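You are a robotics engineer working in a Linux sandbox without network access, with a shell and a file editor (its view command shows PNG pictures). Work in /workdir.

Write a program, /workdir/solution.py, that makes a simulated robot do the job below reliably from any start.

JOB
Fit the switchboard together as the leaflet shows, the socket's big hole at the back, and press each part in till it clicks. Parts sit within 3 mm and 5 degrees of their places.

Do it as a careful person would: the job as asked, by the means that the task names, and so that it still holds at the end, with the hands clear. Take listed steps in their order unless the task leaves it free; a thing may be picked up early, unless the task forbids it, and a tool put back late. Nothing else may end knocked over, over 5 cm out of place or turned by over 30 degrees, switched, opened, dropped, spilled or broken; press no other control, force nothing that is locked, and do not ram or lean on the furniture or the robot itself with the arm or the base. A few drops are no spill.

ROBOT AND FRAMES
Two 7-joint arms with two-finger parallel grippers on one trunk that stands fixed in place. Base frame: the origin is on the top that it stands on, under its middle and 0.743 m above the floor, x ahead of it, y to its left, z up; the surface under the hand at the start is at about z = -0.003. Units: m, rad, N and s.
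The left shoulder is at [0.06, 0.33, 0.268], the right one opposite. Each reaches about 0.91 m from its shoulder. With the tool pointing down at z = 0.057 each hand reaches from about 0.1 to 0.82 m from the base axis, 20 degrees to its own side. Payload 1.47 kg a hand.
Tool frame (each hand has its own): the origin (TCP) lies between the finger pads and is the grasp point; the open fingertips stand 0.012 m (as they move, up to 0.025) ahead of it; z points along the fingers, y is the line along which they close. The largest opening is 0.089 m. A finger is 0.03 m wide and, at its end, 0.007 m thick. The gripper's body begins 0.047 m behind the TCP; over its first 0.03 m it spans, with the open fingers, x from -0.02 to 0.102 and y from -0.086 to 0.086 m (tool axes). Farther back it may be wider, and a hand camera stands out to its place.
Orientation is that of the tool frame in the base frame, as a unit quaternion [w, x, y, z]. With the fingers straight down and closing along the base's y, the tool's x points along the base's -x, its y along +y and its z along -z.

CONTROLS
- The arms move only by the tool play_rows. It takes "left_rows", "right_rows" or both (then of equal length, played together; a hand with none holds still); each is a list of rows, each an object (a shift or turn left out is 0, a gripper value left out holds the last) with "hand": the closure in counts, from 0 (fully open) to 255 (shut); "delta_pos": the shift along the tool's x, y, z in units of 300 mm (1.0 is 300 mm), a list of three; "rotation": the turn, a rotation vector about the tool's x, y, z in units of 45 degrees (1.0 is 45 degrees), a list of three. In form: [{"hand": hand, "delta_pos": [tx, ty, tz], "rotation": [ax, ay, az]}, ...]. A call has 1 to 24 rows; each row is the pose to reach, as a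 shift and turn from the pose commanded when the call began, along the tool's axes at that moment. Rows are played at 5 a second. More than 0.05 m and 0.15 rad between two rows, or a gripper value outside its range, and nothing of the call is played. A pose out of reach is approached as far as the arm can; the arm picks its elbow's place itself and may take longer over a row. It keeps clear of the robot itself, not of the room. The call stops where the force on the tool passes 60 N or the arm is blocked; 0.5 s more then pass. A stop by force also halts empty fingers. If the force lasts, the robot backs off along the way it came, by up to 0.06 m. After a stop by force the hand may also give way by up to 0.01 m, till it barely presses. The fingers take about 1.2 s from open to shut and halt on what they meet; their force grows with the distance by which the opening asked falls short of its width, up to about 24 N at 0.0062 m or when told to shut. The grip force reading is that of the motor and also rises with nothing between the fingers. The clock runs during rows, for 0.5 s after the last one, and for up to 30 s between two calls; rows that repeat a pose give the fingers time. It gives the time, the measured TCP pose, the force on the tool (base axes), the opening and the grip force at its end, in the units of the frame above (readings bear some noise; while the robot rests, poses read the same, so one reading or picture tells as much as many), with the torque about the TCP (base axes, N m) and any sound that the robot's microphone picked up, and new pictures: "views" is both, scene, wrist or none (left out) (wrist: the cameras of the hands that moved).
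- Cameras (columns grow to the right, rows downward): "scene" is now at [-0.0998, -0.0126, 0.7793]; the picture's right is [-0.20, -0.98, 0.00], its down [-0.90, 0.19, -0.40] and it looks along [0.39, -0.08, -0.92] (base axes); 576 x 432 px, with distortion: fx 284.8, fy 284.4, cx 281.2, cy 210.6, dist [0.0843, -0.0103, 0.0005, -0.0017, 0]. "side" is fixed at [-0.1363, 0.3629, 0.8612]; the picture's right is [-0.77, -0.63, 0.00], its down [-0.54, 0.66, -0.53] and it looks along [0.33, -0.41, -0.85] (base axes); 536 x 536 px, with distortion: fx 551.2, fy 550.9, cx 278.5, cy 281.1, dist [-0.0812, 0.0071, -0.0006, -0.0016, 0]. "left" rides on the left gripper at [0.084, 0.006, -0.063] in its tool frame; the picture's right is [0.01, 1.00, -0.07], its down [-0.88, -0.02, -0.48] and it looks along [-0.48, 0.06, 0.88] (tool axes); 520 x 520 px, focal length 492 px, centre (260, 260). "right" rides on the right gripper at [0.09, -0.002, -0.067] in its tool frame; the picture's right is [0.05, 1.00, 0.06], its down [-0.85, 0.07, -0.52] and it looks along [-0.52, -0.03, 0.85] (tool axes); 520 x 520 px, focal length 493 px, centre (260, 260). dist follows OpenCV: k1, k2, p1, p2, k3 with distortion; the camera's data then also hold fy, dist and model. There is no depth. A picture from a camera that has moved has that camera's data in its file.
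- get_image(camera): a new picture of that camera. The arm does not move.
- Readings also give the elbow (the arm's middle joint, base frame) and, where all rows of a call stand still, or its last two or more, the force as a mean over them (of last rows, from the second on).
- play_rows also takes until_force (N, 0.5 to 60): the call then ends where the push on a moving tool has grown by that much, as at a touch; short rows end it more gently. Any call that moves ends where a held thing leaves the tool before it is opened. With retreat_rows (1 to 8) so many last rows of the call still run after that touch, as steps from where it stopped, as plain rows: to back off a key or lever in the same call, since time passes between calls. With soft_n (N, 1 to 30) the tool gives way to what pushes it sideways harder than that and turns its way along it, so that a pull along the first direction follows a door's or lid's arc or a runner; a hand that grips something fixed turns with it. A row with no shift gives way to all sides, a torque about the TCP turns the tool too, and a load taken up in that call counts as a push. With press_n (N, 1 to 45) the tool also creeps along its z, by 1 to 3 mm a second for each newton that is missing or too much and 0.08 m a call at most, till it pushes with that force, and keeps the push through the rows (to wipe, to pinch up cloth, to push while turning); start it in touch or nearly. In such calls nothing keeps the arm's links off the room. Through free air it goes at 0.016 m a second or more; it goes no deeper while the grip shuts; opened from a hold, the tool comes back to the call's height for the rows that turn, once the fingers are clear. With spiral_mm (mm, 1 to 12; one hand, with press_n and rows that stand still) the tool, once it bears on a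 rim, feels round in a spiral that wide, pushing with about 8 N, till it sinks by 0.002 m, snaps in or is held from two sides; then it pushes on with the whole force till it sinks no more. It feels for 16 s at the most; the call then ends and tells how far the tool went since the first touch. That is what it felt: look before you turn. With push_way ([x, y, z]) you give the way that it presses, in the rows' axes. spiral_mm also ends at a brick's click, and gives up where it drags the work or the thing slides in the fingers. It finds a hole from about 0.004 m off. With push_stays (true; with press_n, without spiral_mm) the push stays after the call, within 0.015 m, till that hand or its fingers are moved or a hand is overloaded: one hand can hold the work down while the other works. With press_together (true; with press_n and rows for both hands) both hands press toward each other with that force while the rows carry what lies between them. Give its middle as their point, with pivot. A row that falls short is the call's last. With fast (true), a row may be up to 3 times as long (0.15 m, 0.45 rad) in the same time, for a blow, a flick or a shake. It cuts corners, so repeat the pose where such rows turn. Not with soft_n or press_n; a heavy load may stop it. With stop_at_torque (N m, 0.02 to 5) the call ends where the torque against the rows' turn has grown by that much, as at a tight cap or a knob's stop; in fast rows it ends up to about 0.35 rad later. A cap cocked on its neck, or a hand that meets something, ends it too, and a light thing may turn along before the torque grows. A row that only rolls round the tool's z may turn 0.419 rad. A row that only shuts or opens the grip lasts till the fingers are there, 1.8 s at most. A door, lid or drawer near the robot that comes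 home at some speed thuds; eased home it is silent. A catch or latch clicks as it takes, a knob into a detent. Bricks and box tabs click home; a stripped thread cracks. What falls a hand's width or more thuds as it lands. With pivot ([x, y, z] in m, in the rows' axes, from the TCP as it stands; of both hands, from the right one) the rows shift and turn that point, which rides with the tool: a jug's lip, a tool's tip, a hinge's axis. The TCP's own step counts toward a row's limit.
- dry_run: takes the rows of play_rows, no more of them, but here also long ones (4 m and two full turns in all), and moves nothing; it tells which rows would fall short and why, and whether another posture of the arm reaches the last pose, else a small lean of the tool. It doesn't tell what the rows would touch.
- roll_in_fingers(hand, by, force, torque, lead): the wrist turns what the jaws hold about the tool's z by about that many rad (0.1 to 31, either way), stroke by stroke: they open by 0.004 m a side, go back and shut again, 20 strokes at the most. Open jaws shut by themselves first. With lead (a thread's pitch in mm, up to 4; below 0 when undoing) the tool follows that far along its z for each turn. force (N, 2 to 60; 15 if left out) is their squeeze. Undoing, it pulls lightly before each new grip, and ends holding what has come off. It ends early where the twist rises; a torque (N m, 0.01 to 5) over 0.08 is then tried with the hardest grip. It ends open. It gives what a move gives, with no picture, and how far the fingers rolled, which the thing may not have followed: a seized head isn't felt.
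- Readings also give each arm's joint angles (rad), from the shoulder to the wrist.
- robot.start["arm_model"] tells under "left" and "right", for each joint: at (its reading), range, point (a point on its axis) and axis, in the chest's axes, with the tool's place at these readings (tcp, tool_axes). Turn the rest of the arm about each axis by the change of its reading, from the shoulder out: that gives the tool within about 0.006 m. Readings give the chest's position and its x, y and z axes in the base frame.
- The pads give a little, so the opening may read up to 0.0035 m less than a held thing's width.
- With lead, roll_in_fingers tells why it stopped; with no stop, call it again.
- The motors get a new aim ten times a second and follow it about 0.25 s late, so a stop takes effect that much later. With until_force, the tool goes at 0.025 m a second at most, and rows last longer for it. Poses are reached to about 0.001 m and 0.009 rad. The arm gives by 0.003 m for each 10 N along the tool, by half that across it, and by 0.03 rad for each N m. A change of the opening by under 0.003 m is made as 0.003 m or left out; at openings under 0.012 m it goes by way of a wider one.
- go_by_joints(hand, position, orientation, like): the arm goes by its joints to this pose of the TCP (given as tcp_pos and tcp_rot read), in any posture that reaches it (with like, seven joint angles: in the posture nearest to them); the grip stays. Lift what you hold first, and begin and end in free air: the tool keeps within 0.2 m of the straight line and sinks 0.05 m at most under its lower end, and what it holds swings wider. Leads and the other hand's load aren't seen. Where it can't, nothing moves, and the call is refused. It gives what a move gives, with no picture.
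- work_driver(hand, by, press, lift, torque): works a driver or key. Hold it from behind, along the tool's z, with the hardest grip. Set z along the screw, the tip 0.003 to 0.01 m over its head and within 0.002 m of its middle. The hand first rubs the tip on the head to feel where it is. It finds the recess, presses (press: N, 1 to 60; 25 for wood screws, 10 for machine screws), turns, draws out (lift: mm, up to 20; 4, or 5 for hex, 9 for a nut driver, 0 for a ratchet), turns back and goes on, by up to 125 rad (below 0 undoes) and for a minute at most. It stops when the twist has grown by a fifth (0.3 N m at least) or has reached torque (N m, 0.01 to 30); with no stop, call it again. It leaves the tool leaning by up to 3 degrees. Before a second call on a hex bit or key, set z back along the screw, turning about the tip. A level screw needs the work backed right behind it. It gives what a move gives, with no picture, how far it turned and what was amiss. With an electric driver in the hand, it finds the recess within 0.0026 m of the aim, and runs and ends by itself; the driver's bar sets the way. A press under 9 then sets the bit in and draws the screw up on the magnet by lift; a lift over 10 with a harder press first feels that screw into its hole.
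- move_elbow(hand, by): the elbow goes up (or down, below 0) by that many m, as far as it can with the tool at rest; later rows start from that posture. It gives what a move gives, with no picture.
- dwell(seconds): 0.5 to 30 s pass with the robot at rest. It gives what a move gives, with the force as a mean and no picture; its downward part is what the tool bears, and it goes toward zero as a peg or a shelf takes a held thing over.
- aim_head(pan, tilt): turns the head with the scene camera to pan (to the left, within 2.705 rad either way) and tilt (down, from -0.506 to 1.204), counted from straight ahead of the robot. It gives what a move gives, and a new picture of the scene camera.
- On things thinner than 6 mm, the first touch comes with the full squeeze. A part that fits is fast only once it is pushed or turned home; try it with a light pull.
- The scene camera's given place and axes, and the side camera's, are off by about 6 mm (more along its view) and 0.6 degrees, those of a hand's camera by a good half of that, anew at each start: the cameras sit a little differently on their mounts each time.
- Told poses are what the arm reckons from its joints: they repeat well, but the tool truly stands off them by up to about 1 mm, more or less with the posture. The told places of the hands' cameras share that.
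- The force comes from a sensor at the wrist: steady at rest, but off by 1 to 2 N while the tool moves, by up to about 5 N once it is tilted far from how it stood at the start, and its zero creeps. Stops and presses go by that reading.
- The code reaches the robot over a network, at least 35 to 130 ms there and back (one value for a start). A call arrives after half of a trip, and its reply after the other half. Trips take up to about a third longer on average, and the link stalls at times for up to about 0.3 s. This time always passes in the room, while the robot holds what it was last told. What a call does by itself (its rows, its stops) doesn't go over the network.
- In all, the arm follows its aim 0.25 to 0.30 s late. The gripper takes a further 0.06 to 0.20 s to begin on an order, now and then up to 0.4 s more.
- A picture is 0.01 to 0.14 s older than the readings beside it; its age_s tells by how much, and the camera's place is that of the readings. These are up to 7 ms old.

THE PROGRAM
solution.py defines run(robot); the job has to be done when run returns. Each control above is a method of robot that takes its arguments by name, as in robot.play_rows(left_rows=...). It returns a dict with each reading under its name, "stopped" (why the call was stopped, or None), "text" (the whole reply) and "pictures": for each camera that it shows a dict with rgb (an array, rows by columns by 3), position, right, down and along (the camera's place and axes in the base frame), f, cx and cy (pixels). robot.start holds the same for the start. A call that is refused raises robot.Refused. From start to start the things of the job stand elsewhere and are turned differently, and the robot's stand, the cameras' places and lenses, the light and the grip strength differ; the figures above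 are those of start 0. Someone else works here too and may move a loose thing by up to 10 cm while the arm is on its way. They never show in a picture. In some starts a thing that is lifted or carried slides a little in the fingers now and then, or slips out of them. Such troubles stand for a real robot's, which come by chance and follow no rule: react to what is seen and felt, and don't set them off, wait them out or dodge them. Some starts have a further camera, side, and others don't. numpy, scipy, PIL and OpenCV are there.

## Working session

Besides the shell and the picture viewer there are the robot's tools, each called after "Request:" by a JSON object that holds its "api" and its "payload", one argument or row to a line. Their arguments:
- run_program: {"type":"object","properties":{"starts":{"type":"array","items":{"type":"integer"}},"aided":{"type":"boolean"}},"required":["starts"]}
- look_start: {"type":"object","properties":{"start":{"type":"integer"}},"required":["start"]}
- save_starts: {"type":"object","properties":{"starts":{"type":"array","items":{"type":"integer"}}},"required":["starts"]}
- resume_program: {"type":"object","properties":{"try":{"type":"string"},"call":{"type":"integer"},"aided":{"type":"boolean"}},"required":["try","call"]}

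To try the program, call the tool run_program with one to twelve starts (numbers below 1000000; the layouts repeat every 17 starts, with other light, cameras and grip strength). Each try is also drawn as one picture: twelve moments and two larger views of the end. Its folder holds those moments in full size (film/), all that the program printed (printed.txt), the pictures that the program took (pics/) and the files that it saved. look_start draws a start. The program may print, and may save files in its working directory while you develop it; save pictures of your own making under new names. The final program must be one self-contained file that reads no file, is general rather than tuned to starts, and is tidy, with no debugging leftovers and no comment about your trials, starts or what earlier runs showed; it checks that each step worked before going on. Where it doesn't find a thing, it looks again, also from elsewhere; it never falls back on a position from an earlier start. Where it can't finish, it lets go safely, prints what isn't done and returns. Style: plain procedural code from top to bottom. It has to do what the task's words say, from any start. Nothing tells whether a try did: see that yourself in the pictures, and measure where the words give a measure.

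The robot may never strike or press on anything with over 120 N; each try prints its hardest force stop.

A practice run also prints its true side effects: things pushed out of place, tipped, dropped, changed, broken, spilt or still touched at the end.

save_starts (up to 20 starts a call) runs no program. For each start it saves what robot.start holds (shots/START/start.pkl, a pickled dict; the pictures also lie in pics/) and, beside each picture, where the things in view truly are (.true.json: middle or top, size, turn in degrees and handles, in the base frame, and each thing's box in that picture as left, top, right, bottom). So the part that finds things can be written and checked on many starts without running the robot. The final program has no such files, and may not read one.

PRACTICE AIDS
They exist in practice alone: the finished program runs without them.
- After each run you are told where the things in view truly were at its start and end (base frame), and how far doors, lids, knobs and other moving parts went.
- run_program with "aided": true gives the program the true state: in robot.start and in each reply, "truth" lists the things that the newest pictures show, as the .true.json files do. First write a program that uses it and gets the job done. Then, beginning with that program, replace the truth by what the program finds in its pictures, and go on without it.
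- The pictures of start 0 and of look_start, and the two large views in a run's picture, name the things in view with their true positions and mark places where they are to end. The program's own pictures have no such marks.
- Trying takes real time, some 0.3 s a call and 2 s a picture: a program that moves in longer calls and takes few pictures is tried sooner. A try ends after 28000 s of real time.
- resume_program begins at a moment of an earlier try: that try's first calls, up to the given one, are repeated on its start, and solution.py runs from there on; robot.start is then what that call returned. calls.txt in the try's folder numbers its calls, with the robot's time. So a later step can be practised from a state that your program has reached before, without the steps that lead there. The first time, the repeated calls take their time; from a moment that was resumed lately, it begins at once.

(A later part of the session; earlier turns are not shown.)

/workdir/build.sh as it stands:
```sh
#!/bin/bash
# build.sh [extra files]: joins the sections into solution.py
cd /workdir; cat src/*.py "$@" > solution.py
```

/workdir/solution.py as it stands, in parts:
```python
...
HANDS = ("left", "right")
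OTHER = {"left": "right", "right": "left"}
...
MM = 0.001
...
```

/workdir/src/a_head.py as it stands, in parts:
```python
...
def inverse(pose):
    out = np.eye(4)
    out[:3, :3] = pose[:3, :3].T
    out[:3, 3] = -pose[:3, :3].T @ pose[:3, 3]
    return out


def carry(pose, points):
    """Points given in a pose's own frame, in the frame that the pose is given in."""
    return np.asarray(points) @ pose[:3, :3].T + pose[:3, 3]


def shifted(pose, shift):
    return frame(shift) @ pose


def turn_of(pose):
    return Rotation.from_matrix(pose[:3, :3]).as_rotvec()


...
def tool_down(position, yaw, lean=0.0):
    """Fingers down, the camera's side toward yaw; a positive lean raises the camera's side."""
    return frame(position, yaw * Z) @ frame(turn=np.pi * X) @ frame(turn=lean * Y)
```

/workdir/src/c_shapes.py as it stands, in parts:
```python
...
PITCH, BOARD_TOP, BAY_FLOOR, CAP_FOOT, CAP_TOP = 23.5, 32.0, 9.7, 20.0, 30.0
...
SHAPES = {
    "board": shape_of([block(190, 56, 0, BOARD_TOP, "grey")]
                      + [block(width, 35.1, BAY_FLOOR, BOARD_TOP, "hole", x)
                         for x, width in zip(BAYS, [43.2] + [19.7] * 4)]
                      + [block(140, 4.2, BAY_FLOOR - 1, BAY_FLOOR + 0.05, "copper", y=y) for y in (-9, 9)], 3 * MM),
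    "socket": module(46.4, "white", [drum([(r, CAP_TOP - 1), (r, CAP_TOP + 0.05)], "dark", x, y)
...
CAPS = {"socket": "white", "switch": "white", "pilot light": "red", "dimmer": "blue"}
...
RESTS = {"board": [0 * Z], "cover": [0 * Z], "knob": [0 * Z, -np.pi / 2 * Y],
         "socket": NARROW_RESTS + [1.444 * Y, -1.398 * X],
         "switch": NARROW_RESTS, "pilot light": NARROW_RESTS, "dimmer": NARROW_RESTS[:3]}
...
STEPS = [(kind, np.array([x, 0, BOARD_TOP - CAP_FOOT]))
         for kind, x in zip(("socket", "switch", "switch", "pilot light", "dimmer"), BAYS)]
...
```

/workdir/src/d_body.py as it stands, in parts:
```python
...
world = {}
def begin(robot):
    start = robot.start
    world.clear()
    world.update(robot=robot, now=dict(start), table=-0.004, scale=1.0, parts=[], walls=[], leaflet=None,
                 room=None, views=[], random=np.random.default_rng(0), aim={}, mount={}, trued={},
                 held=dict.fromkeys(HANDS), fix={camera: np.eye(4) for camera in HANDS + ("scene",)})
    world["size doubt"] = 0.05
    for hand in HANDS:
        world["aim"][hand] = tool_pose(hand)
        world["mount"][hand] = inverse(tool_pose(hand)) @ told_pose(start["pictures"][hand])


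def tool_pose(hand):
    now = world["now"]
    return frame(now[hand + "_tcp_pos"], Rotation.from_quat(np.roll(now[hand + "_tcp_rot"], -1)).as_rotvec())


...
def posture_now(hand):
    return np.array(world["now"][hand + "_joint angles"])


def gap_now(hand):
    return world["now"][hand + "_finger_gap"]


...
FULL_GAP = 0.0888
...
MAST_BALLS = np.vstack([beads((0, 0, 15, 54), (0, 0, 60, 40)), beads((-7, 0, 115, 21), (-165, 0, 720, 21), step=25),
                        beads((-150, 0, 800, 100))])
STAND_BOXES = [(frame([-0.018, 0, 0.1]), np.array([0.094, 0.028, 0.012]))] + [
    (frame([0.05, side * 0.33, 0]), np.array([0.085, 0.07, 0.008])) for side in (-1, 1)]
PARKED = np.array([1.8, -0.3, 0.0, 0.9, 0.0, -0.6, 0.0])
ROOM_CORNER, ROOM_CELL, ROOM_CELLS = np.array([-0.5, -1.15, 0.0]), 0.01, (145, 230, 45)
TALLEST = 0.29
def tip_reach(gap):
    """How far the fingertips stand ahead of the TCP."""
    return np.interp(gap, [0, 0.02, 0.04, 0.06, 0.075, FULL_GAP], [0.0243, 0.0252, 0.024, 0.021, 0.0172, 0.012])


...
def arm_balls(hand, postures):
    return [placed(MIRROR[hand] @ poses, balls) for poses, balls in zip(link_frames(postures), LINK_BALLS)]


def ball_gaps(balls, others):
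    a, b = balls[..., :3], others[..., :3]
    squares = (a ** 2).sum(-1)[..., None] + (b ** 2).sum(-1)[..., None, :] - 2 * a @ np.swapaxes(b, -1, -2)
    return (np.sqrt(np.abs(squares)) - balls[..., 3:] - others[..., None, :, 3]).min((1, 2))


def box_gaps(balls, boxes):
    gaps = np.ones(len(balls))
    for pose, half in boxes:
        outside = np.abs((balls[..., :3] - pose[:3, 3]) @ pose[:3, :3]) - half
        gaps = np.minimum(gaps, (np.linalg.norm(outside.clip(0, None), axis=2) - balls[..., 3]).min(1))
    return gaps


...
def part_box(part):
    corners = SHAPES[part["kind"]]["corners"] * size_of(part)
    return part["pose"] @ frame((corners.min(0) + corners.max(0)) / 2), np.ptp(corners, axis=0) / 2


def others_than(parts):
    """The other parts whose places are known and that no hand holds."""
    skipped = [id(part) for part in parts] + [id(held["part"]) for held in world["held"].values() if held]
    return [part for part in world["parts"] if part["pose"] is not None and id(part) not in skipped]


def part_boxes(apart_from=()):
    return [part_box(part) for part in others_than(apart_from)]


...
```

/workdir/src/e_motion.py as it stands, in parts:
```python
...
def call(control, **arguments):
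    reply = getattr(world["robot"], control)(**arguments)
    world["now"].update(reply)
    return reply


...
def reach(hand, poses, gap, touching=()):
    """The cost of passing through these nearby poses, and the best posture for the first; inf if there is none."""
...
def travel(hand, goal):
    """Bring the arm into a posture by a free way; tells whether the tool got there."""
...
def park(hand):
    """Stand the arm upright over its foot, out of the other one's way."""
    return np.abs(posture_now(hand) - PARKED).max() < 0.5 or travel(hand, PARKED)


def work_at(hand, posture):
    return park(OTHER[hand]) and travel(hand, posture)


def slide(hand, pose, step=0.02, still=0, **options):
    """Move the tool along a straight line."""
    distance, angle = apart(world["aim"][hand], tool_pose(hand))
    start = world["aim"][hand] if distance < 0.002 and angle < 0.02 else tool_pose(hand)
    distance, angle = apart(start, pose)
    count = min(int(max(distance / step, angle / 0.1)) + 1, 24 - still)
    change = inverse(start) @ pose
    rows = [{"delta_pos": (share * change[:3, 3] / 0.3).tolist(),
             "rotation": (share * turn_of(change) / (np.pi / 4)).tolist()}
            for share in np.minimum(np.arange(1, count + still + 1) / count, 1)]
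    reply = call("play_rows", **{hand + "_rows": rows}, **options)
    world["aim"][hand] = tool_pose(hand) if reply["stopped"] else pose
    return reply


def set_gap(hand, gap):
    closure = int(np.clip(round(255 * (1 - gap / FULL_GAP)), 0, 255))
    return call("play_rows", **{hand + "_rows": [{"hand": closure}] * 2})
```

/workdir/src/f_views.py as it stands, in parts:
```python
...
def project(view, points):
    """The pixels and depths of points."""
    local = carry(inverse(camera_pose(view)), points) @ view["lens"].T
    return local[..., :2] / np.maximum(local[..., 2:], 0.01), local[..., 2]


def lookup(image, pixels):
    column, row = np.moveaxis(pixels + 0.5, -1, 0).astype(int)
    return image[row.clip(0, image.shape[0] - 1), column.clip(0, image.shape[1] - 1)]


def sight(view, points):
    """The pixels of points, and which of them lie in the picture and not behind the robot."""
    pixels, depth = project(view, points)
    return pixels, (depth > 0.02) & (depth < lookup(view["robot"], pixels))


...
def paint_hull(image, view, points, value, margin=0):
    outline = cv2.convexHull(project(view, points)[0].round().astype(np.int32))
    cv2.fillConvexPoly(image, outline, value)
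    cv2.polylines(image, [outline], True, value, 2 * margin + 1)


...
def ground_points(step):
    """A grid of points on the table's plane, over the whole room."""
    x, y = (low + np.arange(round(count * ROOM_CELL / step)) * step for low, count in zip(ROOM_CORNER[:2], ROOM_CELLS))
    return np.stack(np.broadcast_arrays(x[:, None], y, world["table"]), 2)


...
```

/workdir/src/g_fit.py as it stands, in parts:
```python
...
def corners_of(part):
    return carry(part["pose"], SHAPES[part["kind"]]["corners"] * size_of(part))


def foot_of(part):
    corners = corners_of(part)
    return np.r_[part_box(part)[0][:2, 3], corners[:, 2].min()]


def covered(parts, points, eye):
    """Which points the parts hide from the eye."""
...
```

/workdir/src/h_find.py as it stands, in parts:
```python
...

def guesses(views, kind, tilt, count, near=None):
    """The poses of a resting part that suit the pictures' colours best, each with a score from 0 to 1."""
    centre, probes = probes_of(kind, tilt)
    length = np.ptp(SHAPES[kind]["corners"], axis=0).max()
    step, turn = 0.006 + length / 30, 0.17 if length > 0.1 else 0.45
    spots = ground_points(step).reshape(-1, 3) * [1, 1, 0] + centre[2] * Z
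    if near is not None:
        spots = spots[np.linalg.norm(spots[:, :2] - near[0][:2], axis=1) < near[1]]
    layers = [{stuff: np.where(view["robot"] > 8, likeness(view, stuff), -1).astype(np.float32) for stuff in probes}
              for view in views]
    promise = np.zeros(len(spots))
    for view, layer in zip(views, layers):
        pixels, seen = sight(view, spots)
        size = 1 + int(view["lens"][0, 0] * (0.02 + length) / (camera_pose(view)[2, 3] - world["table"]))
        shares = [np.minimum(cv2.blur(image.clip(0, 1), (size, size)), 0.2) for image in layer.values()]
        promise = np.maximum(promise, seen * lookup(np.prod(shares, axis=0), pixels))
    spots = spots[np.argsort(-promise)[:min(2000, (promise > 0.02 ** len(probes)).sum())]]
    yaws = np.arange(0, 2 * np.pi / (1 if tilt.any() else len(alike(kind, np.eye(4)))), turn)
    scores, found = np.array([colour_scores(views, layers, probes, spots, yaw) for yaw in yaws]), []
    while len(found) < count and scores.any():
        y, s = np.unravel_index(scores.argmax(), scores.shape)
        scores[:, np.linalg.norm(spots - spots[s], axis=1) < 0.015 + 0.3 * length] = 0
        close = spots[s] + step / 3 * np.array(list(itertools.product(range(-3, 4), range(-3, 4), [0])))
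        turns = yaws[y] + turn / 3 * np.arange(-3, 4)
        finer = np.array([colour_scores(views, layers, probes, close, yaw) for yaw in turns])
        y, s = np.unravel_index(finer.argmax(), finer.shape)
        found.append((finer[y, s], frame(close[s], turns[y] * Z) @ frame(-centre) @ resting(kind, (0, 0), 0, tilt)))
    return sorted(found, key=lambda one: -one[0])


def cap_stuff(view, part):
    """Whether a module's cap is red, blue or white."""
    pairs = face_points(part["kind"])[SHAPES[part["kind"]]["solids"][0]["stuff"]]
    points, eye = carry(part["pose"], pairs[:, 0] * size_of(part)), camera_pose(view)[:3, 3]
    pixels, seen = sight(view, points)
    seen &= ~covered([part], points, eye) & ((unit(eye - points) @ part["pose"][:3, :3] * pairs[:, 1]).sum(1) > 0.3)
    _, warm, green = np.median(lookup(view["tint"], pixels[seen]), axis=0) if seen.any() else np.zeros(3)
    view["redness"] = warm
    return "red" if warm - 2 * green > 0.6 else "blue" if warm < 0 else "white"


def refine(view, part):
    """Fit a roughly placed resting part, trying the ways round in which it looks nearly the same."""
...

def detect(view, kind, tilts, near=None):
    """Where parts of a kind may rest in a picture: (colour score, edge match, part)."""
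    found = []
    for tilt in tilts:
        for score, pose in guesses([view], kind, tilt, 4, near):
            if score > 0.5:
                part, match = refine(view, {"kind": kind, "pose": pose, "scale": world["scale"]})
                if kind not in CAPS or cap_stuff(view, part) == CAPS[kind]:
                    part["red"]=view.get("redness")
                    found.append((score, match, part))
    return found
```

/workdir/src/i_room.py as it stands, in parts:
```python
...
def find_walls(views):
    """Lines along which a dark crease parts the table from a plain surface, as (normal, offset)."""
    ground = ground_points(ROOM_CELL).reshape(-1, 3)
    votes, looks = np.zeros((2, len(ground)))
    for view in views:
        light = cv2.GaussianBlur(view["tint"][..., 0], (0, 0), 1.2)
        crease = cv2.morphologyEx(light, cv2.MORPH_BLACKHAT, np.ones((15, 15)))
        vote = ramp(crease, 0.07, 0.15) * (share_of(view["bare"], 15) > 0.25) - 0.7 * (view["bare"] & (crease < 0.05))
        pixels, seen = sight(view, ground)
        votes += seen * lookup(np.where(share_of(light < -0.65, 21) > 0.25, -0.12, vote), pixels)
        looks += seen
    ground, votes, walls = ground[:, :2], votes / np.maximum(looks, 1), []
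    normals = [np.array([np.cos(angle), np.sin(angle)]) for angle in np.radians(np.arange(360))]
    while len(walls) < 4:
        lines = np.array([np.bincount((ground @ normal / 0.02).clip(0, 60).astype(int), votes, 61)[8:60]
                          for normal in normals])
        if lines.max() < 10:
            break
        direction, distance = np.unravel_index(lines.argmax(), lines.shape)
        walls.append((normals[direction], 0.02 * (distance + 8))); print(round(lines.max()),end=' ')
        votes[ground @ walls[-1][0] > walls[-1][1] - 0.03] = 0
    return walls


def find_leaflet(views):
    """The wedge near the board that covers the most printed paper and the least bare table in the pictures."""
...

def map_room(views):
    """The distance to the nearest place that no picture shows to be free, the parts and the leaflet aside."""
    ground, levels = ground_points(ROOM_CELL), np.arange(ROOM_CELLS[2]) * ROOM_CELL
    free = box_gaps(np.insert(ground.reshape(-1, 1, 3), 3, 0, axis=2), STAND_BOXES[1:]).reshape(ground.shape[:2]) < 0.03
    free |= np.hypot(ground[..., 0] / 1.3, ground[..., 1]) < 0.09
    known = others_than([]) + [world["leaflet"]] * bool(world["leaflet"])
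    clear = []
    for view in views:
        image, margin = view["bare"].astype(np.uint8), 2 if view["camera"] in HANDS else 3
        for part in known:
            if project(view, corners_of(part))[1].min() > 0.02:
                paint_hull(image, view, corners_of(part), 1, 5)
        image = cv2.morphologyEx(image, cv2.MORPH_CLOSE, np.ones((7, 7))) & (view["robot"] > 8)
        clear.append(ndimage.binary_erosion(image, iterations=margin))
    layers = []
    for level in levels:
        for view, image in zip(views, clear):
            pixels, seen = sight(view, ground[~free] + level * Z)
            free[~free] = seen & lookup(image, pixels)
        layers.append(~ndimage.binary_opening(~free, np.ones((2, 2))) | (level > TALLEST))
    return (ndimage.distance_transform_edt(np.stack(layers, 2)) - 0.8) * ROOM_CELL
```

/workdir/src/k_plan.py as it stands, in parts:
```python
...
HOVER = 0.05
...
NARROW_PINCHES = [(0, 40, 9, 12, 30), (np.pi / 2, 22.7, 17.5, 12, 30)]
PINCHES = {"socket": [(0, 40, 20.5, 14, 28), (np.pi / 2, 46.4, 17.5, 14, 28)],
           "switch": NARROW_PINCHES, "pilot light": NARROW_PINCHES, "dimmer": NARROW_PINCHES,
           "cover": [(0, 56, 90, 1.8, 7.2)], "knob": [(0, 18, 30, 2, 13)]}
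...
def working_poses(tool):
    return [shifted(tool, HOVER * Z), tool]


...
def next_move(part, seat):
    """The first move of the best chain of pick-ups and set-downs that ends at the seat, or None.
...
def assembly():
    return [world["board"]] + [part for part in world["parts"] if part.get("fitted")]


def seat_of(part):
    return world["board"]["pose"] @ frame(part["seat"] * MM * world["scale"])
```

```bash
cd /workdir && python - <<'EOF'
import re
def sub(f,a,b):
    s=open(f).read(); assert a in s,(f,a); open(f,'w').write(s.replace(a,b))
sub('src/h_find.py','    view["redness"] = warm\n','')
sub('src/h_find.py','                    part["red"]=view.get("redness")\n','')
sub('src/i_room.py',"; print(round(lines.max()),end=' ')",'')
sub('src/i_room.py',"lines.max() < 10","lines.max() < 27")
s=open('src/h_find.py').read()
s=s[:s.index('def detect(')]+'''def detect(view, kind):
    """The parts of a kind that rest on the table in a picture, each with a merit from 0 to 1."""
    found = []
    for tilt in RESTS[kind]:
        for score, pose in guesses([view], kind, tilt, 4):
            if score > 0.5:
                part, match = refine(view, {"kind": kind, "pose": pose, "scale": world["scale"]})
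                whole = sight(view, corners_of(part))[1].mean() > 0.9
                if match > 0.7 and whole and (kind not in CAPS or cap_stuff(view, part) == CAPS[kind]):
                    found.append((score * match * (0.7 if kind == "knob" else 1), part))
    return found


'''
s=s.replace('def guesses(views, kind, tilt, count, near=None):','def guesses(views, kind, tilt, count):').replace('''    if near is not None:
        spots = spots[np.linalg.norm(spots[:, :2] - near[0][:2], axis=1) < near[1]]
''','')
open('src/h_find.py','w').write(s)
s=open('src/i_room.py').read()
s=s[:s.index('def map_room(')]+'''def map_room(views):
    """Note down to what height the pictures show each place to be free, the parts and the leaflet aside,
    and how far each point of the room is from what may stand there."""
    ground, levels, heights = ground_points(ROOM_CELL), np.arange(ROOM_CELLS[2]) * ROOM_CELL, world["heights"]
    from_feet = box_gaps(np.insert(ground.reshape(-1, 1, 3), 3, 0, axis=2), STAND_BOXES[1:]).reshape(heights.shape)
    heights[(from_feet < 0.03) | (np.hypot(ground[..., 0] / 1.3, ground[..., 1]) < 0.09)] = 0
    for view in views:
        image = view["bare"].astype(np.uint8)
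        for part in others_than([]) + [world["leaflet"]] * bool(world["leaflet"]):
            if project(view, corners_of(part))[1].min() > 0.02:
                paint_hull(image, view, corners_of(part), 1, 5)
        image = cv2.morphologyEx(image, cv2.MORPH_CLOSE, np.ones((7, 7))) & (view["robot"] > 8)
        image = ndimage.binary_erosion(image, iterations=2 if view["camera"] in HANDS else 3)
        for level in levels:
            taken = heights > level
            pixels, seen = sight(view, ground[taken] + level * Z)
            heights[taken] = np.where(seen & lookup(image, pixels), level, heights[taken])
    free = levels >= ndimage.grey_opening(heights, (2, 2))[..., None]
    world["room"] = (ndimage.distance_transform_edt(free) - 0.8) * ROOM_CELL


'''
open('src/i_room.py','w').write(s)
sub('src/d_body.py','''room=None, views=[], random=np.random.default_rng(0), aim={}, mount={}, trued={},
                 held=dict.fromkeys(HANDS), fix={camera: np.eye(4) for camera in HANDS + ("scene",)})''',
'''room=None, heights=np.full(ROOM_CELLS[:2], TALLEST), views=[], clicks=0,
                 random=np.random.default_rng(0), aim={}, mount={}, held=dict.fromkeys(HANDS),
                 fix={camera: np.eye(4) for camera in HANDS + ("scene",)})''')
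sub('src/e_motion.py','''    world["now"].update(reply)
''','''    world["now"].update(reply)
    world["clicks"] += any(sound in str(reply.get("heard")) for sound in ("snap", "click"))
''')
s=open('src/e_motion.py').read()
a=s.index('def work_at('); b=s.index('def slide(')
s=s[:a]+s[b:]
s=s.rstrip('\n')+'''


def work_at(hand, posture, gap):
    """Bring the arm into a posture with the other one out of its way, and an empty hand to this opening."""
    change = 0 if world["held"][hand] else gap - gap_now(hand)
    if change < -0.002:
        set_gap(hand, gap)
    arrived = park(OTHER[hand]) and travel(hand, posture)
    if arrived and change > 0.002:
        set_gap(hand, gap)
    return arrived


def approach(options, gap, touching=()):
    """Go to the first pose of the easiest option (hand, poses) and tell which that is; None if none can be reached."""
    rated = []
    for hand, poses in options:
        cost, posture = reach(hand, poses, gap, touching)
        if cost < np.inf:
            swing = np.abs(posture - posture_now(hand)).max() + np.abs(PARKED - posture_now(OTHER[hand])).max()
            rated.append((cost + 0.2 * swing, posture, (hand, poses)))
    for _, posture, option in sorted(rated, key=lambda one: one[0])[:3]:
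        if work_at(option[0], posture, gap):
            return option
    return None


def rise(hand, height):
    """Lift the tool straight up, going on after a stop."""
    goal = shifted(tool_pose(hand), height * Z)
    return any(not slide(hand, goal, 0.012)["stopped"] for _ in range(3))


def lower(hand, pose, force=5):
    """Go gently to a pose, or till something is met; tells how far above it the tool ends."""
    slide(hand, pose, 0.005, until_force=force)
    return tool_pose(hand)[2, 3] - pose[2, 3]


'''
open('src/e_motion.py','w').write(s)
EOF
cat > src/j_survey.py <<'EOF'
# ---------------------------------------------------------------- looking about

COMPASS = np.arange(12) * np.pi / 6
LOOK_LEANS = (0.5, 0.15, 0.85, -0.2)
ON_TABLE = [0.004, 0.004, 0.0003, 0, 0, 0.05, 0]


def take_view(hand):
    call("dwell", seconds=0.5)
    return view_of(hand, call("get_image", camera=hand)["pictures"][hand])


def overview():
    """The head's pictures of the whole table, with the arms out of the way."""
    for hand in HANDS:
        park(hand)
    return [view_of("scene", call("aim_head", pan=pan, tilt=1.1)["pictures"]["scene"]) for pan in (-1.2, 0, 1.2)]


def in_plain_sight(target, eye):
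    """Whether the line of sight passes clear of the robot's stand and the leaflet."""
    line = np.c_[np.linspace(target, eye, 30), np.linspace(0.02, 0, 30)][None, 2:]
    fixed = np.vstack([MAST_BALLS] + [arm_balls(hand, PARKED)[0][0] for hand in HANDS])
    return (min(ball_gaps(line, fixed), box_gaps(line, STAND_BOXES[:1])) > 0
            and not (world["leaflet"] and covered([world["leaflet"]], line[0, :1, :3], eye)[0]))


def look(target, distance, leans=LOOK_LEANS, hands=HANDS, yaws=COMPASS):
    """A hand camera's picture of a point, from that far if there is room; None if it can't be had."""
    for farther, lean in itertools.product((0, 0.07, 0.16, 0.25), leans):
        options = []
        for hand, yaw in itertools.product(hands, yaws):
            camera = tool_down((0, 0, 0), yaw, lean) @ world["mount"][hand]
            eye = target - (distance + farther) * camera[:3, 2]
            if in_plain_sight(target, eye):
                options.append((hand, [tool_down(eye - camera[:3, 3], yaw, lean)]))
        chosen = approach(options, FULL_GAP)
        if chosen:
            return take_view(chosen[0])
    return None


def missing():
    return [part for part in world["parts"] if part["pose"] is None]


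def forget(part):
    if part["pose"] is not None:
        part.update(last=foot_of(part), pose=None)


def track(view, parts, doubt, axes=np.eye(3), others=(), least=0.55):
    """Follow parts in a new picture; tells whether they are about where they were thought to be."""
    seen, match = fit([view], parts, doubt, others_than(parts) + list(others), axes, 5)
    if match > least:
        for part, copy in zip(parts, seen):
            part["pose"] = copy["pose"]
    return match > least


def check_loose_parts(view):
    """Forget the places of loose parts that the picture ought to show and doesn't."""
    for part in others_than(assembly()):
        if sight(view, corners_of(part))[1].all() and not track(view, [part], ON_TABLE):
            forget(part)


def adopt(wanted, sightings):
    """Share out the best sightings among the wanted parts, no two in one place."""
    for part in wanted:
        part["pose"] = None
    for _, seen in sorted(sightings, key=lambda one: -one[0]):
        takers = [part for part in wanted if part["pose"] is None and part["kind"] == seen["kind"]]
        if takers and box_gaps(np.r_[part_box(seen)[0][:3, 3], 0.006][None, None], part_boxes()) > 0:
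            takers[0]["pose"] = seen["pose"]


def search(hints, distance, looks):
    """Look the table over, outward from some likely places, till no part is missing."""
    ground, wanted, sightings = ground_points(0.02), missing(), []
    hints = [(1, part["last"]) for part in wanted if "last" in part] + hints
    spans = cdist(ground.reshape(-1, 3), [place for _, place in hints]).reshape(*ground.shape[:2], -1)
    worth = ((np.exp(-spans / 0.04) + 0.05 * np.exp(-spans / 0.15)) * [weight for weight, _ in hints]).max(2)
    for normal, offset in world["walls"]:
        worth[ground[..., :2] @ normal > offset] = 0
    unseen = np.ones(worth.shape)
    for _ in range(looks):
        cell = np.unravel_index((unseen * ndimage.gaussian_filter(worth * unseen, 4)).argmax(), worth.shape)
        view = look(ground[cell], distance, LOOK_LEANS if unseen[cell] == 1 else world["random"].permutation(LOOK_LEANS))
        unseen[np.linalg.norm(ground - ground[cell], axis=2) < 0.05] *= 0.3
        if view:
            unseen[ndimage.binary_erosion(sight(view, ground)[1], iterations=2)] *= 0.03
            world["views"].append(view)
            for kind in dict.fromkeys(part["kind"] for part in wanted):
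                sightings += detect(view, kind)
                if sightings and kind == "board" and world["size doubt"] > 0.01:
                    world["scale"], world["size doubt"] = max(sightings, key=lambda one: one[0])[1]["scale"], 0.01
            adopt(wanted, sightings)
        if not missing():
            return True
    return False


def hints_in(views):
    """Places where the head's pictures show something like the missing parts, each with a weight."""
    return [(score ** 4, foot_of({"kind": kind, "pose": pose})) for kind in {part["kind"] for part in missing()}
            for tilt in RESTS[kind][:2] for score, pose in guesses(views, kind, tilt, 3)] + [(0.05, 0.3 * X)]


def find_missing():
    """Look for the parts whose places are in doubt, first where they were last and then everywhere."""
    before = len(world["views"])
    found = not missing() or search([], 0.3, 2 + len(missing())) or search(hints_in(overview()), 0.4, 14)
    map_room(world["views"][before:])
    return found


def true_up():
    """Calibrate on close pictures of the parts, from several sides with each hand."""
    views = list(world["views"])
    for hand in HANDS:
        for yaws, leans in zip(np.split(COMPASS, 4), [(0, 0.25), (0.9, 0.65)] * 2):
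            looks = (look(part_box(part)[0][:3, 3], 0.22, leans, [hand], yaws) for part in world["parts"])
            views += itertools.islice(filter(None, looks), 1)
    for _ in range(2):
        calibrate(views)


def survey():
    """Find the parts and what stands round them; tells whether all were found."""
    world["board"] = {"kind": "board", "pose": None}
    world["parts"] = [world["board"]] + [{"kind": kind, "pose": None, "seat": seat} for kind, seat in STEPS]
    for hand in HANDS:
        rise(hand, max(0.38 - tool_pose(hand)[2, 3], 0))
    scenes = overview()
    world["walls"] = find_walls(scenes)
    if not search(hints_in(scenes), 0.45, 20):
        return False
    calibrate(world["views"])
    leaflet = find_leaflet(scenes + world["views"])
    if leaflet:
        world["views"] += filter(None, [look((foot_of(leaflet) + foot_of(world["board"])) / 2, 0.55)])
        world["leaflet"] = find_leaflet(scenes + world["views"])
    map_room(scenes + world["views"])
    true_up()
    return True


EOF
cat > src/l_work.py <<'EOF'
# ---------------------------------------------------------------- handling the parts

IN_HAND = [0.003, 0.0004, 0.003, 0.01, 0.1, 0.01, 0]
IN_SEAT = [0.001, 0.001, 0.006, 0.02, 0.05, 0.01, 0]
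ENTRY = {"cover": 0.012, "knob": 0.008}


def entry_of(part):
    """How far above its seat a part first meets what it fits into."""
    return ENTRY.get(part["kind"], CAP_FOOT * MM) * world["scale"]


def let_go(hand, opening):
    set_gap(hand, opening)
    world["held"][hand] = None
    rise(hand, HOVER)


def holds(hand):
    held = world["held"][hand]
    return bool(held) and abs(gap_now(hand) + MM - held["grip"]["width"]) < 0.007


def check_hold(hand, view):
    """Measure how the part sits in the fingers; tells whether it is still there."""
    held, tool = world["held"][hand], tool_pose(hand)
    part = held["part"]
    part["pose"] = tool @ held["in_hand"]
    if holds(hand) and any(track(view, [part], np.multiply(IN_HAND, k), tool[:3, :3], least=0.6) for k in (1, 3)):
        held["in_hand"] = inverse(tool) @ part["pose"]
    return holds(hand)


def pick_up(part, move):
    """Take a part from the table; tells whether the hand has it."""
    grip, hand = move["grip"], move["grip"]["hand"]
    part["pose"] = move["from"]
    if not (work_at(hand, move["posture"], grip["opening"]) and track(take_view(hand), [part], ON_TABLE)):
        return False
    tool = part["pose"] @ grip["tool"]
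    slide(hand, shifted(tool, 0.8 * HOVER * Z))
    if lower(hand, tool) < 0.004:
        set_gap(hand, grip["width"] - 0.012)
        world["held"][hand] = {"part": part, "grip": grip, "in_hand": inverse(tool_pose(hand)) @ part["pose"],
                               "from": part["pose"]}
        if holds(hand) and rise(hand, HOVER) and check_hold(hand, take_view(hand)):
            return True
    let_go(hand, grip["opening"])
    return False


def carry_over(hand, target, touching):
    held = world["held"][hand]
    poses = working_poses(target @ inverse(held["in_hand"]))
    return approach([(hand, poses)], held["grip"]["opening"], touching) and holds(hand)


def set_down(hand, target):
    """Put the held part on the table; tells whether it was let go there."""
    held = world["held"][hand]
    if not (carry_over(hand, target, ()) and check_hold(hand, take_view(hand))):
        return False
    tool = target @ inverse(held["in_hand"])
    slide(hand, shifted(tool, 0.8 * HOVER * Z))
    short = lower(hand, shifted(tool, -MM * Z), 4)
    if short > 0.007:
        rise(hand, HOVER - short)
        return False
    held["part"]["pose"] = target
    let_go(hand, held["grip"]["opening"])
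    return True


def track_board(view, others=()):
    return track(view, assembly(), ON_TABLE, others=others, least=0.5)


def insert(hand, target):
    """Set the held part into its seat; tells whether it was let go there."""
    held, on_board = world["held"][hand], inverse(world["board"]["pose"]) @ target
    part, entry = held["part"], entry_of(held["part"])
    if not carry_over(hand, target, assembly()):
        return False
    for height in (entry + 0.016, entry + 0.004):
        view = take_view(hand)
        if not (check_hold(hand, view) and track_board(view, [part])):
            return False
        tool = world["board"]["pose"] @ on_board @ inverse(held["in_hand"])
        lower(hand, shifted(tool, height * Z))
    short = lower(hand, shifted(tool, 0.001 * Z))
    if short > entry - 0.004:
        slide(hand, tool_pose(hand), still=2, press_n=10, spiral_mm=3, push_way=(-tool_pose(hand)[2, :3]).tolist())
        short = tool_pose(hand)[2, 3] - tool[2, 3]
    if short > entry - 0.003:
        rise(hand, HOVER - short)
        return False
    part["pose"] = tool_pose(hand) @ held["in_hand"]
    let_go(hand, held["grip"]["opening"])
    return True


def height_in_seat(view, part):
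    """How far the picture shows a part to stand above its seat; None if it isn't in there."""
    if not (track_board(view) and track(view, [part], IN_SEAT, world["board"]["pose"][:3, :3])):
        return None
    x, y, z = carry(inverse(seat_of(part)), part["pose"][:3, 3])
    return z if np.hypot(x, y) < 0.003 and part["pose"][2, 2] > 0.98 else None


def pressing_poses(part):
    """The opening, and the tool poses in which the fingertips rest on the seated part."""
    kind, scale = part["kind"], world["scale"]
    top = CAP_TOP * MM if kind == "dimmer" else SHAPES[kind]["corners"][:, 2].max()
    gap = {"knob": 0, "cover": 0.046 * scale}.get(kind, 0.016)
    aside = 0.006 * (PINCHES[kind] is NARROW_PINCHES)
    yaws = COMPASS if kind in ("knob", "socket") else (0, np.pi)
    return gap, [seat_of(part) @ tool_down([aside, 0, top * scale + tip_reach(gap)], yaw) for yaw in yaws]


def press_home(part, clicks):
    """Press a part that stands in its seat till it clicks; tells whether it is home."""
    gap, poses = pressing_poses(part)
    opening = max(gap, 0.06)
    chosen = approach([(hand, working_poses(pose)) for hand in HANDS for pose in poses], opening, assembly() + [part])
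    if not chosen:
        return False
    hand, on_board = chosen[0], inverse(world["board"]["pose"]) @ chosen[1][1]
    for _ in range(4):
        height = height_in_seat(take_view(hand), part)
        if height is None or (world["clicks"] > clicks and height < 0.002):
            return height is not None
        tool = world["board"]["pose"] @ on_board
        set_gap(hand, gap)
        slide(hand, shifted(tool, (height + 0.02) * Z))
        lower(hand, tool, 4)
        slide(hand, tool_pose(hand), still=12, press_n=45)
        rise(hand, tool[2, 3] + HOVER - tool_pose(hand)[2, 3])
        set_gap(hand, opening)
    return False


def fit_part(part):
    """Bring a part into its seat, by way of the table where the grip has to change, and press it home."""
    for _ in range(10):
        forget(part)
        if not find_missing():
            return False
        move = next_move(part, seat_of(part))
        if not (move and pick_up(part, move)):
            continue
        hand, clicks = move["grip"]["hand"], world["clicks"]
        if not (insert if move["seats"] else set_down)(hand, move["to"]):
            if not (holds(hand) and set_down(hand, world["held"][hand]["from"])):
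                let_go(hand, move["grip"]["opening"])
        elif move["seats"] and press_home(part, clicks):
            part.update(fitted=True, pose=seat_of(part))
            return True
    return False


def run(robot):
    begin(robot)
    if survey():
        all(fit_part(part) for part in world["parts"][1:])
    for hand in HANDS:
        park(hand)
    undone = [part["kind"] for part in world["parts"][1:] if not part.get("fitted")]
    print("Not fitted: " + ", ".join(undone) if undone else "The switchboard is fitted together.")
EOF
cat > dbg.py <<'EOF'


# ======== debugging wrappers (development only)
import pickle, time, traceback, os
np.set_printoptions(precision=4, suppress=True, linewidth=200)
DBG = dict(n=0, depth=0, pics=0, log=[], f=None, calls=0)
def L(*a):
    if DBG['f'] is None: DBG['f'] = open('log.txt', 'w')
    print('[%d %.0f]' % (DBG['calls'], world['now'].get('time', 0)) + '  ' * DBG['depth'], *a, file=DBG['f'], flush=True)
def _short(x):
    if isinstance(x, dict):
        if 'kind' in x: return x['kind']
        if 'grip' in x and 'moves' in x:
            ln = lambda T: round(np.degrees(np.arctan2((T @ x['grip']['tool'])[2, 0], -(T @ x['grip']['tool'])[2, 2])))
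            return 'move(%s n%d w%.0f lean %d/%d to %s)' % (x['grip']['hand'], x['moves'], x['grip']['width'] * 1000, ln(x['from']), ln(x['to']), x['to'][:2, 3].round(3))
        if 'camera' in x: return 'view%d' % x.get('n', -1)
        return '{}'
    if isinstance(x, np.ndarray): return str(x[:3, 3].round(4)) if x.shape == (4, 4) else str(x.round(3)) if x.size < 8 else 'arr'
    if isinstance(x, (list, tuple)): return '[%d]' % len(x)
    if isinstance(x, float): return '%.4f' % x
    return str(x)
def _wrap(name, enter=True, only_false=False):
    f = globals().get(name)
    if f is None: return
    def g(*a, **k):
        text = name + '(' + ', '.join(map(_short, a)) + ')'
        if enter: L(text); DBG['depth'] += 1
        try: r = f(*a, **k)
        finally: DBG['depth'] -= enter
        if not (only_false and r): L((name if enter else text), '->', _short(r))
        return r
    globals()[name] = g
_call = call
def call(control, **a):
    DBG['calls'] += 1
    try: r = _call(control, **a)
    except world['robot'].Refused as e:
        L('REFUSED', control, str(e)[:200]); raise
    h = a.get('hand') or ('left' if 'left_rows' in a else 'right')
    if r.get('stopped') or r.get('heard') or 'press_n' in a:
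        L('!', control, {k: v for k, v in a.items() if k in ('press_n', 'until_force', 'spiral_mm')}, (r.get('stopped') or '')[:150 if 'spiral_mm' in a else 50], r.get('heard', ''), r[h + '_tcp_pos'], r[h + '_ft_force'], r[h + '_finger_gap'])
    if r.get('truth'): DBG['truth'] = r['truth']
    return r
_view_of = view_of
def view_of(c, p):
    v = _view_of(c, p); v['n'] = len(DBG['log'])
    q = dict(p, rgb=cv2.imencode('.png', p['rgb'])[1])
    DBG['log'].append((c, q, {k: x for k, x in world['now'].items() if k not in ('pictures', 'text')},
                       pickle.dumps({k: world.get(k) for k in ('table', 'scale', 'parts', 'board', 'fix', 'held', 'walls', 'leaflet', 'mount', 'size doubt')})))
    return v
_fit = fit
def fit(*a, **k):
    DBG['fit'] = r = _fit(*a, **k); return r
_track = track
def track(view, parts, doubt, *a, **k):
    before = parts[0]['pose'].copy()
    r = _track(view, parts, doubt, *a, **k); seen, m = DBG['fit']
    axes = a[0] if a else np.eye(3)
    L('track v%d' % view['n'], parts[0]['kind'], len(parts), 'm%.2f' % m, 'mm', ((seen[0]['pose'][:3, 3] - before[:3, 3]) @ axes * 1000).round(1), 'deg', np.degrees(turn_of(seen[0]['pose'] @ inverse(before)) @ axes).round(1), '' if r else 'FAIL')
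    DBG.setdefault('tracks', []).append((view['n'], [dict(kind=p['kind'], pose=p['pose']) for p in seen], m))
    return r
_calibrate = calibrate
def calibrate(views):
    _calibrate(views); L('calibrate', len(views), 'table %.4f scale %.4f' % (world['table'], world['scale']), *[(world['fix'][h][:3, 3] * 1000).round(1) for h in HANDS])
_adopt = adopt
def adopt(w, s):
    _adopt(w, s); L('adopt', *['%s:%s' % (p['kind'][:3], None if p['pose'] is None else '%s/%.2f/%d' % (foot_of(p)[:2].round(3), max(m for m, q in s if q['pose'] is p['pose']), np.degrees(np.arccos(p['pose'][2, 2].clip(-1, 1))))) for p in w])
for _n in ('survey', 'search', 'true_up', 'fit_part', 'pick_up', 'set_down', 'insert', 'press_home', 'drag', 'find_board', 'put_back'): _wrap(_n)
for _n in ('look', 'next_move', 'lower', 'height_in_seat', 'push_in'): _wrap(_n, False)
for _n in ('travel', 'rise', 'holds', 'carry_over'): _wrap(_n, False, True)
_run = run
def run(robot):
    t = time.time()
    try: _run(robot)
    except Exception: L(traceback.format_exc()); print(traceback.format_exc()[-600:])
    L('real %.0f cpu %.0f' % (time.time() - t, time.process_time()))
    pickle.dump(dict(log=DBG['log'], tracks=DBG.get('tracks'), heights=world['heights']), open('log.pkl', 'wb'))
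EOF
./build.sh dbg.py && python -c "import solution"; df -h /workdir | tail -1
```

```text
/dev/vda        252G  1.9G   80G   3% /
```

Request:
{"api": "run_program", "payload": {
  "starts": [15,4]
}}

```text
start 15: the program ran to its end; ended at 511 s after 306 calls; force stops 1, the hardest at 75 N; side effects: none; picture: runs/010_start15/film.png
truly, at the start (base frame, m): switchboard back middle [0.294, -0.071, 0.011], turned -24.0 degrees; socket module middle [0.276, -0.216, 0.01], turned 111.0 degrees; switch module middle [0.253, 0.112, 0.006], turned 5.0 degrees; switch module middle [0.459, -0.276, 0.006], turned -174.0 degrees; pilot light module middle [0.344, 0.062, 0.006], turned -102.0 degrees; dimmer module middle [0.468, 0.103, 0.006], turned 38.0 degrees; cover plate middle [0.468, -0.089, 0.0], turned -113.0 degrees; dimmer knob middle [0.364, -0.321, 0.002], turned 19.0 degrees; green ledger middle [0.432, 0.409, 0.02], turned -79.0 degrees; switchboard leaflet middle [0.65, -0.084, 0.127], turned -84.0 degrees; black ledger middle [0.467, -0.596, 0.102], turned -32.0 degrees
truly, at the end (base frame, m): switchboard back middle [0.294, -0.07, 0.011], turned -24.0 degrees; socket module middle [0.253, -0.052, 0.021], turned -24.0 degrees; switch module middle [0.284, -0.065, 0.022], turned -24.0 degrees; switch module middle [0.305, -0.075, 0.022], turned -24.0 degrees; pilot light module middle [0.324, -0.084, 0.037], turned -24.0 degrees; dimmer module middle [0.468, 0.103, 0.006], turned 38.0 degrees; cover plate middle [0.468, -0.089, 0.0], turned -113.0 degrees; dimmer knob middle [0.364, -0.321, 0.002], turned 19.0 degrees
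Not fitted: pilot light, dimmer, cover, knob

start 4: the program ran to its end; ended at 742 s after 448 calls; force stops 3, the hardest at 95 N; side effects: none; picture: runs/010_start4/film.png
truly, at the start (base frame, m): switchboard back middle [0.355, -0.195, 0.01], turned -94.0 degrees; socket module middle [0.263, -0.394, 0.009], turned 9.0 degrees; switch module middle [0.244, -0.257, 0.004], turned 119.0 degrees; switch module middle [0.176, -0.193, 0.004], turned 52.0 degrees; pilot light module middle [0.174, -0.008, 0.004], turned -42.0 degrees; dimmer module middle [0.339, -0.022, 0.005], turned 97.0 degrees; cover plate middle [0.506, -0.11, -0.002], turned 93.0 degrees; dimmer knob middle [0.262, -0.298, 0.001], turned -29.0 degrees; black ledger middle [0.449, -0.767, 0.017], turned -103.0 degrees; switchboard leaflet middle [0.666, -0.31, 0.121], turned -93.0 degrees; green ledger middle [0.438, 0.319, 0.017], turned -78.0 degrees
truly, at the end (base frame, m): switchboard back middle [0.355, -0.196, 0.01], turned -94.0 degrees; socket module middle [0.359, -0.147, 0.021], turned -94.0 degrees; switch module middle [0.356, -0.184, 0.022], turned -94.0 degrees; switch module middle [0.355, -0.208, 0.022], turned -94.0 degrees; pilot light module middle [0.353, -0.233, 0.022], turned -94.0 degrees; dimmer module middle [0.352, -0.257, 0.026], turned -94.0 degrees; cover plate middle [0.355, -0.196, 0.031], turned 86.0 degrees; dimmer knob middle [0.352, -0.257, 0.045], turned -162.0 degrees
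The switchboard is fitted together.
```

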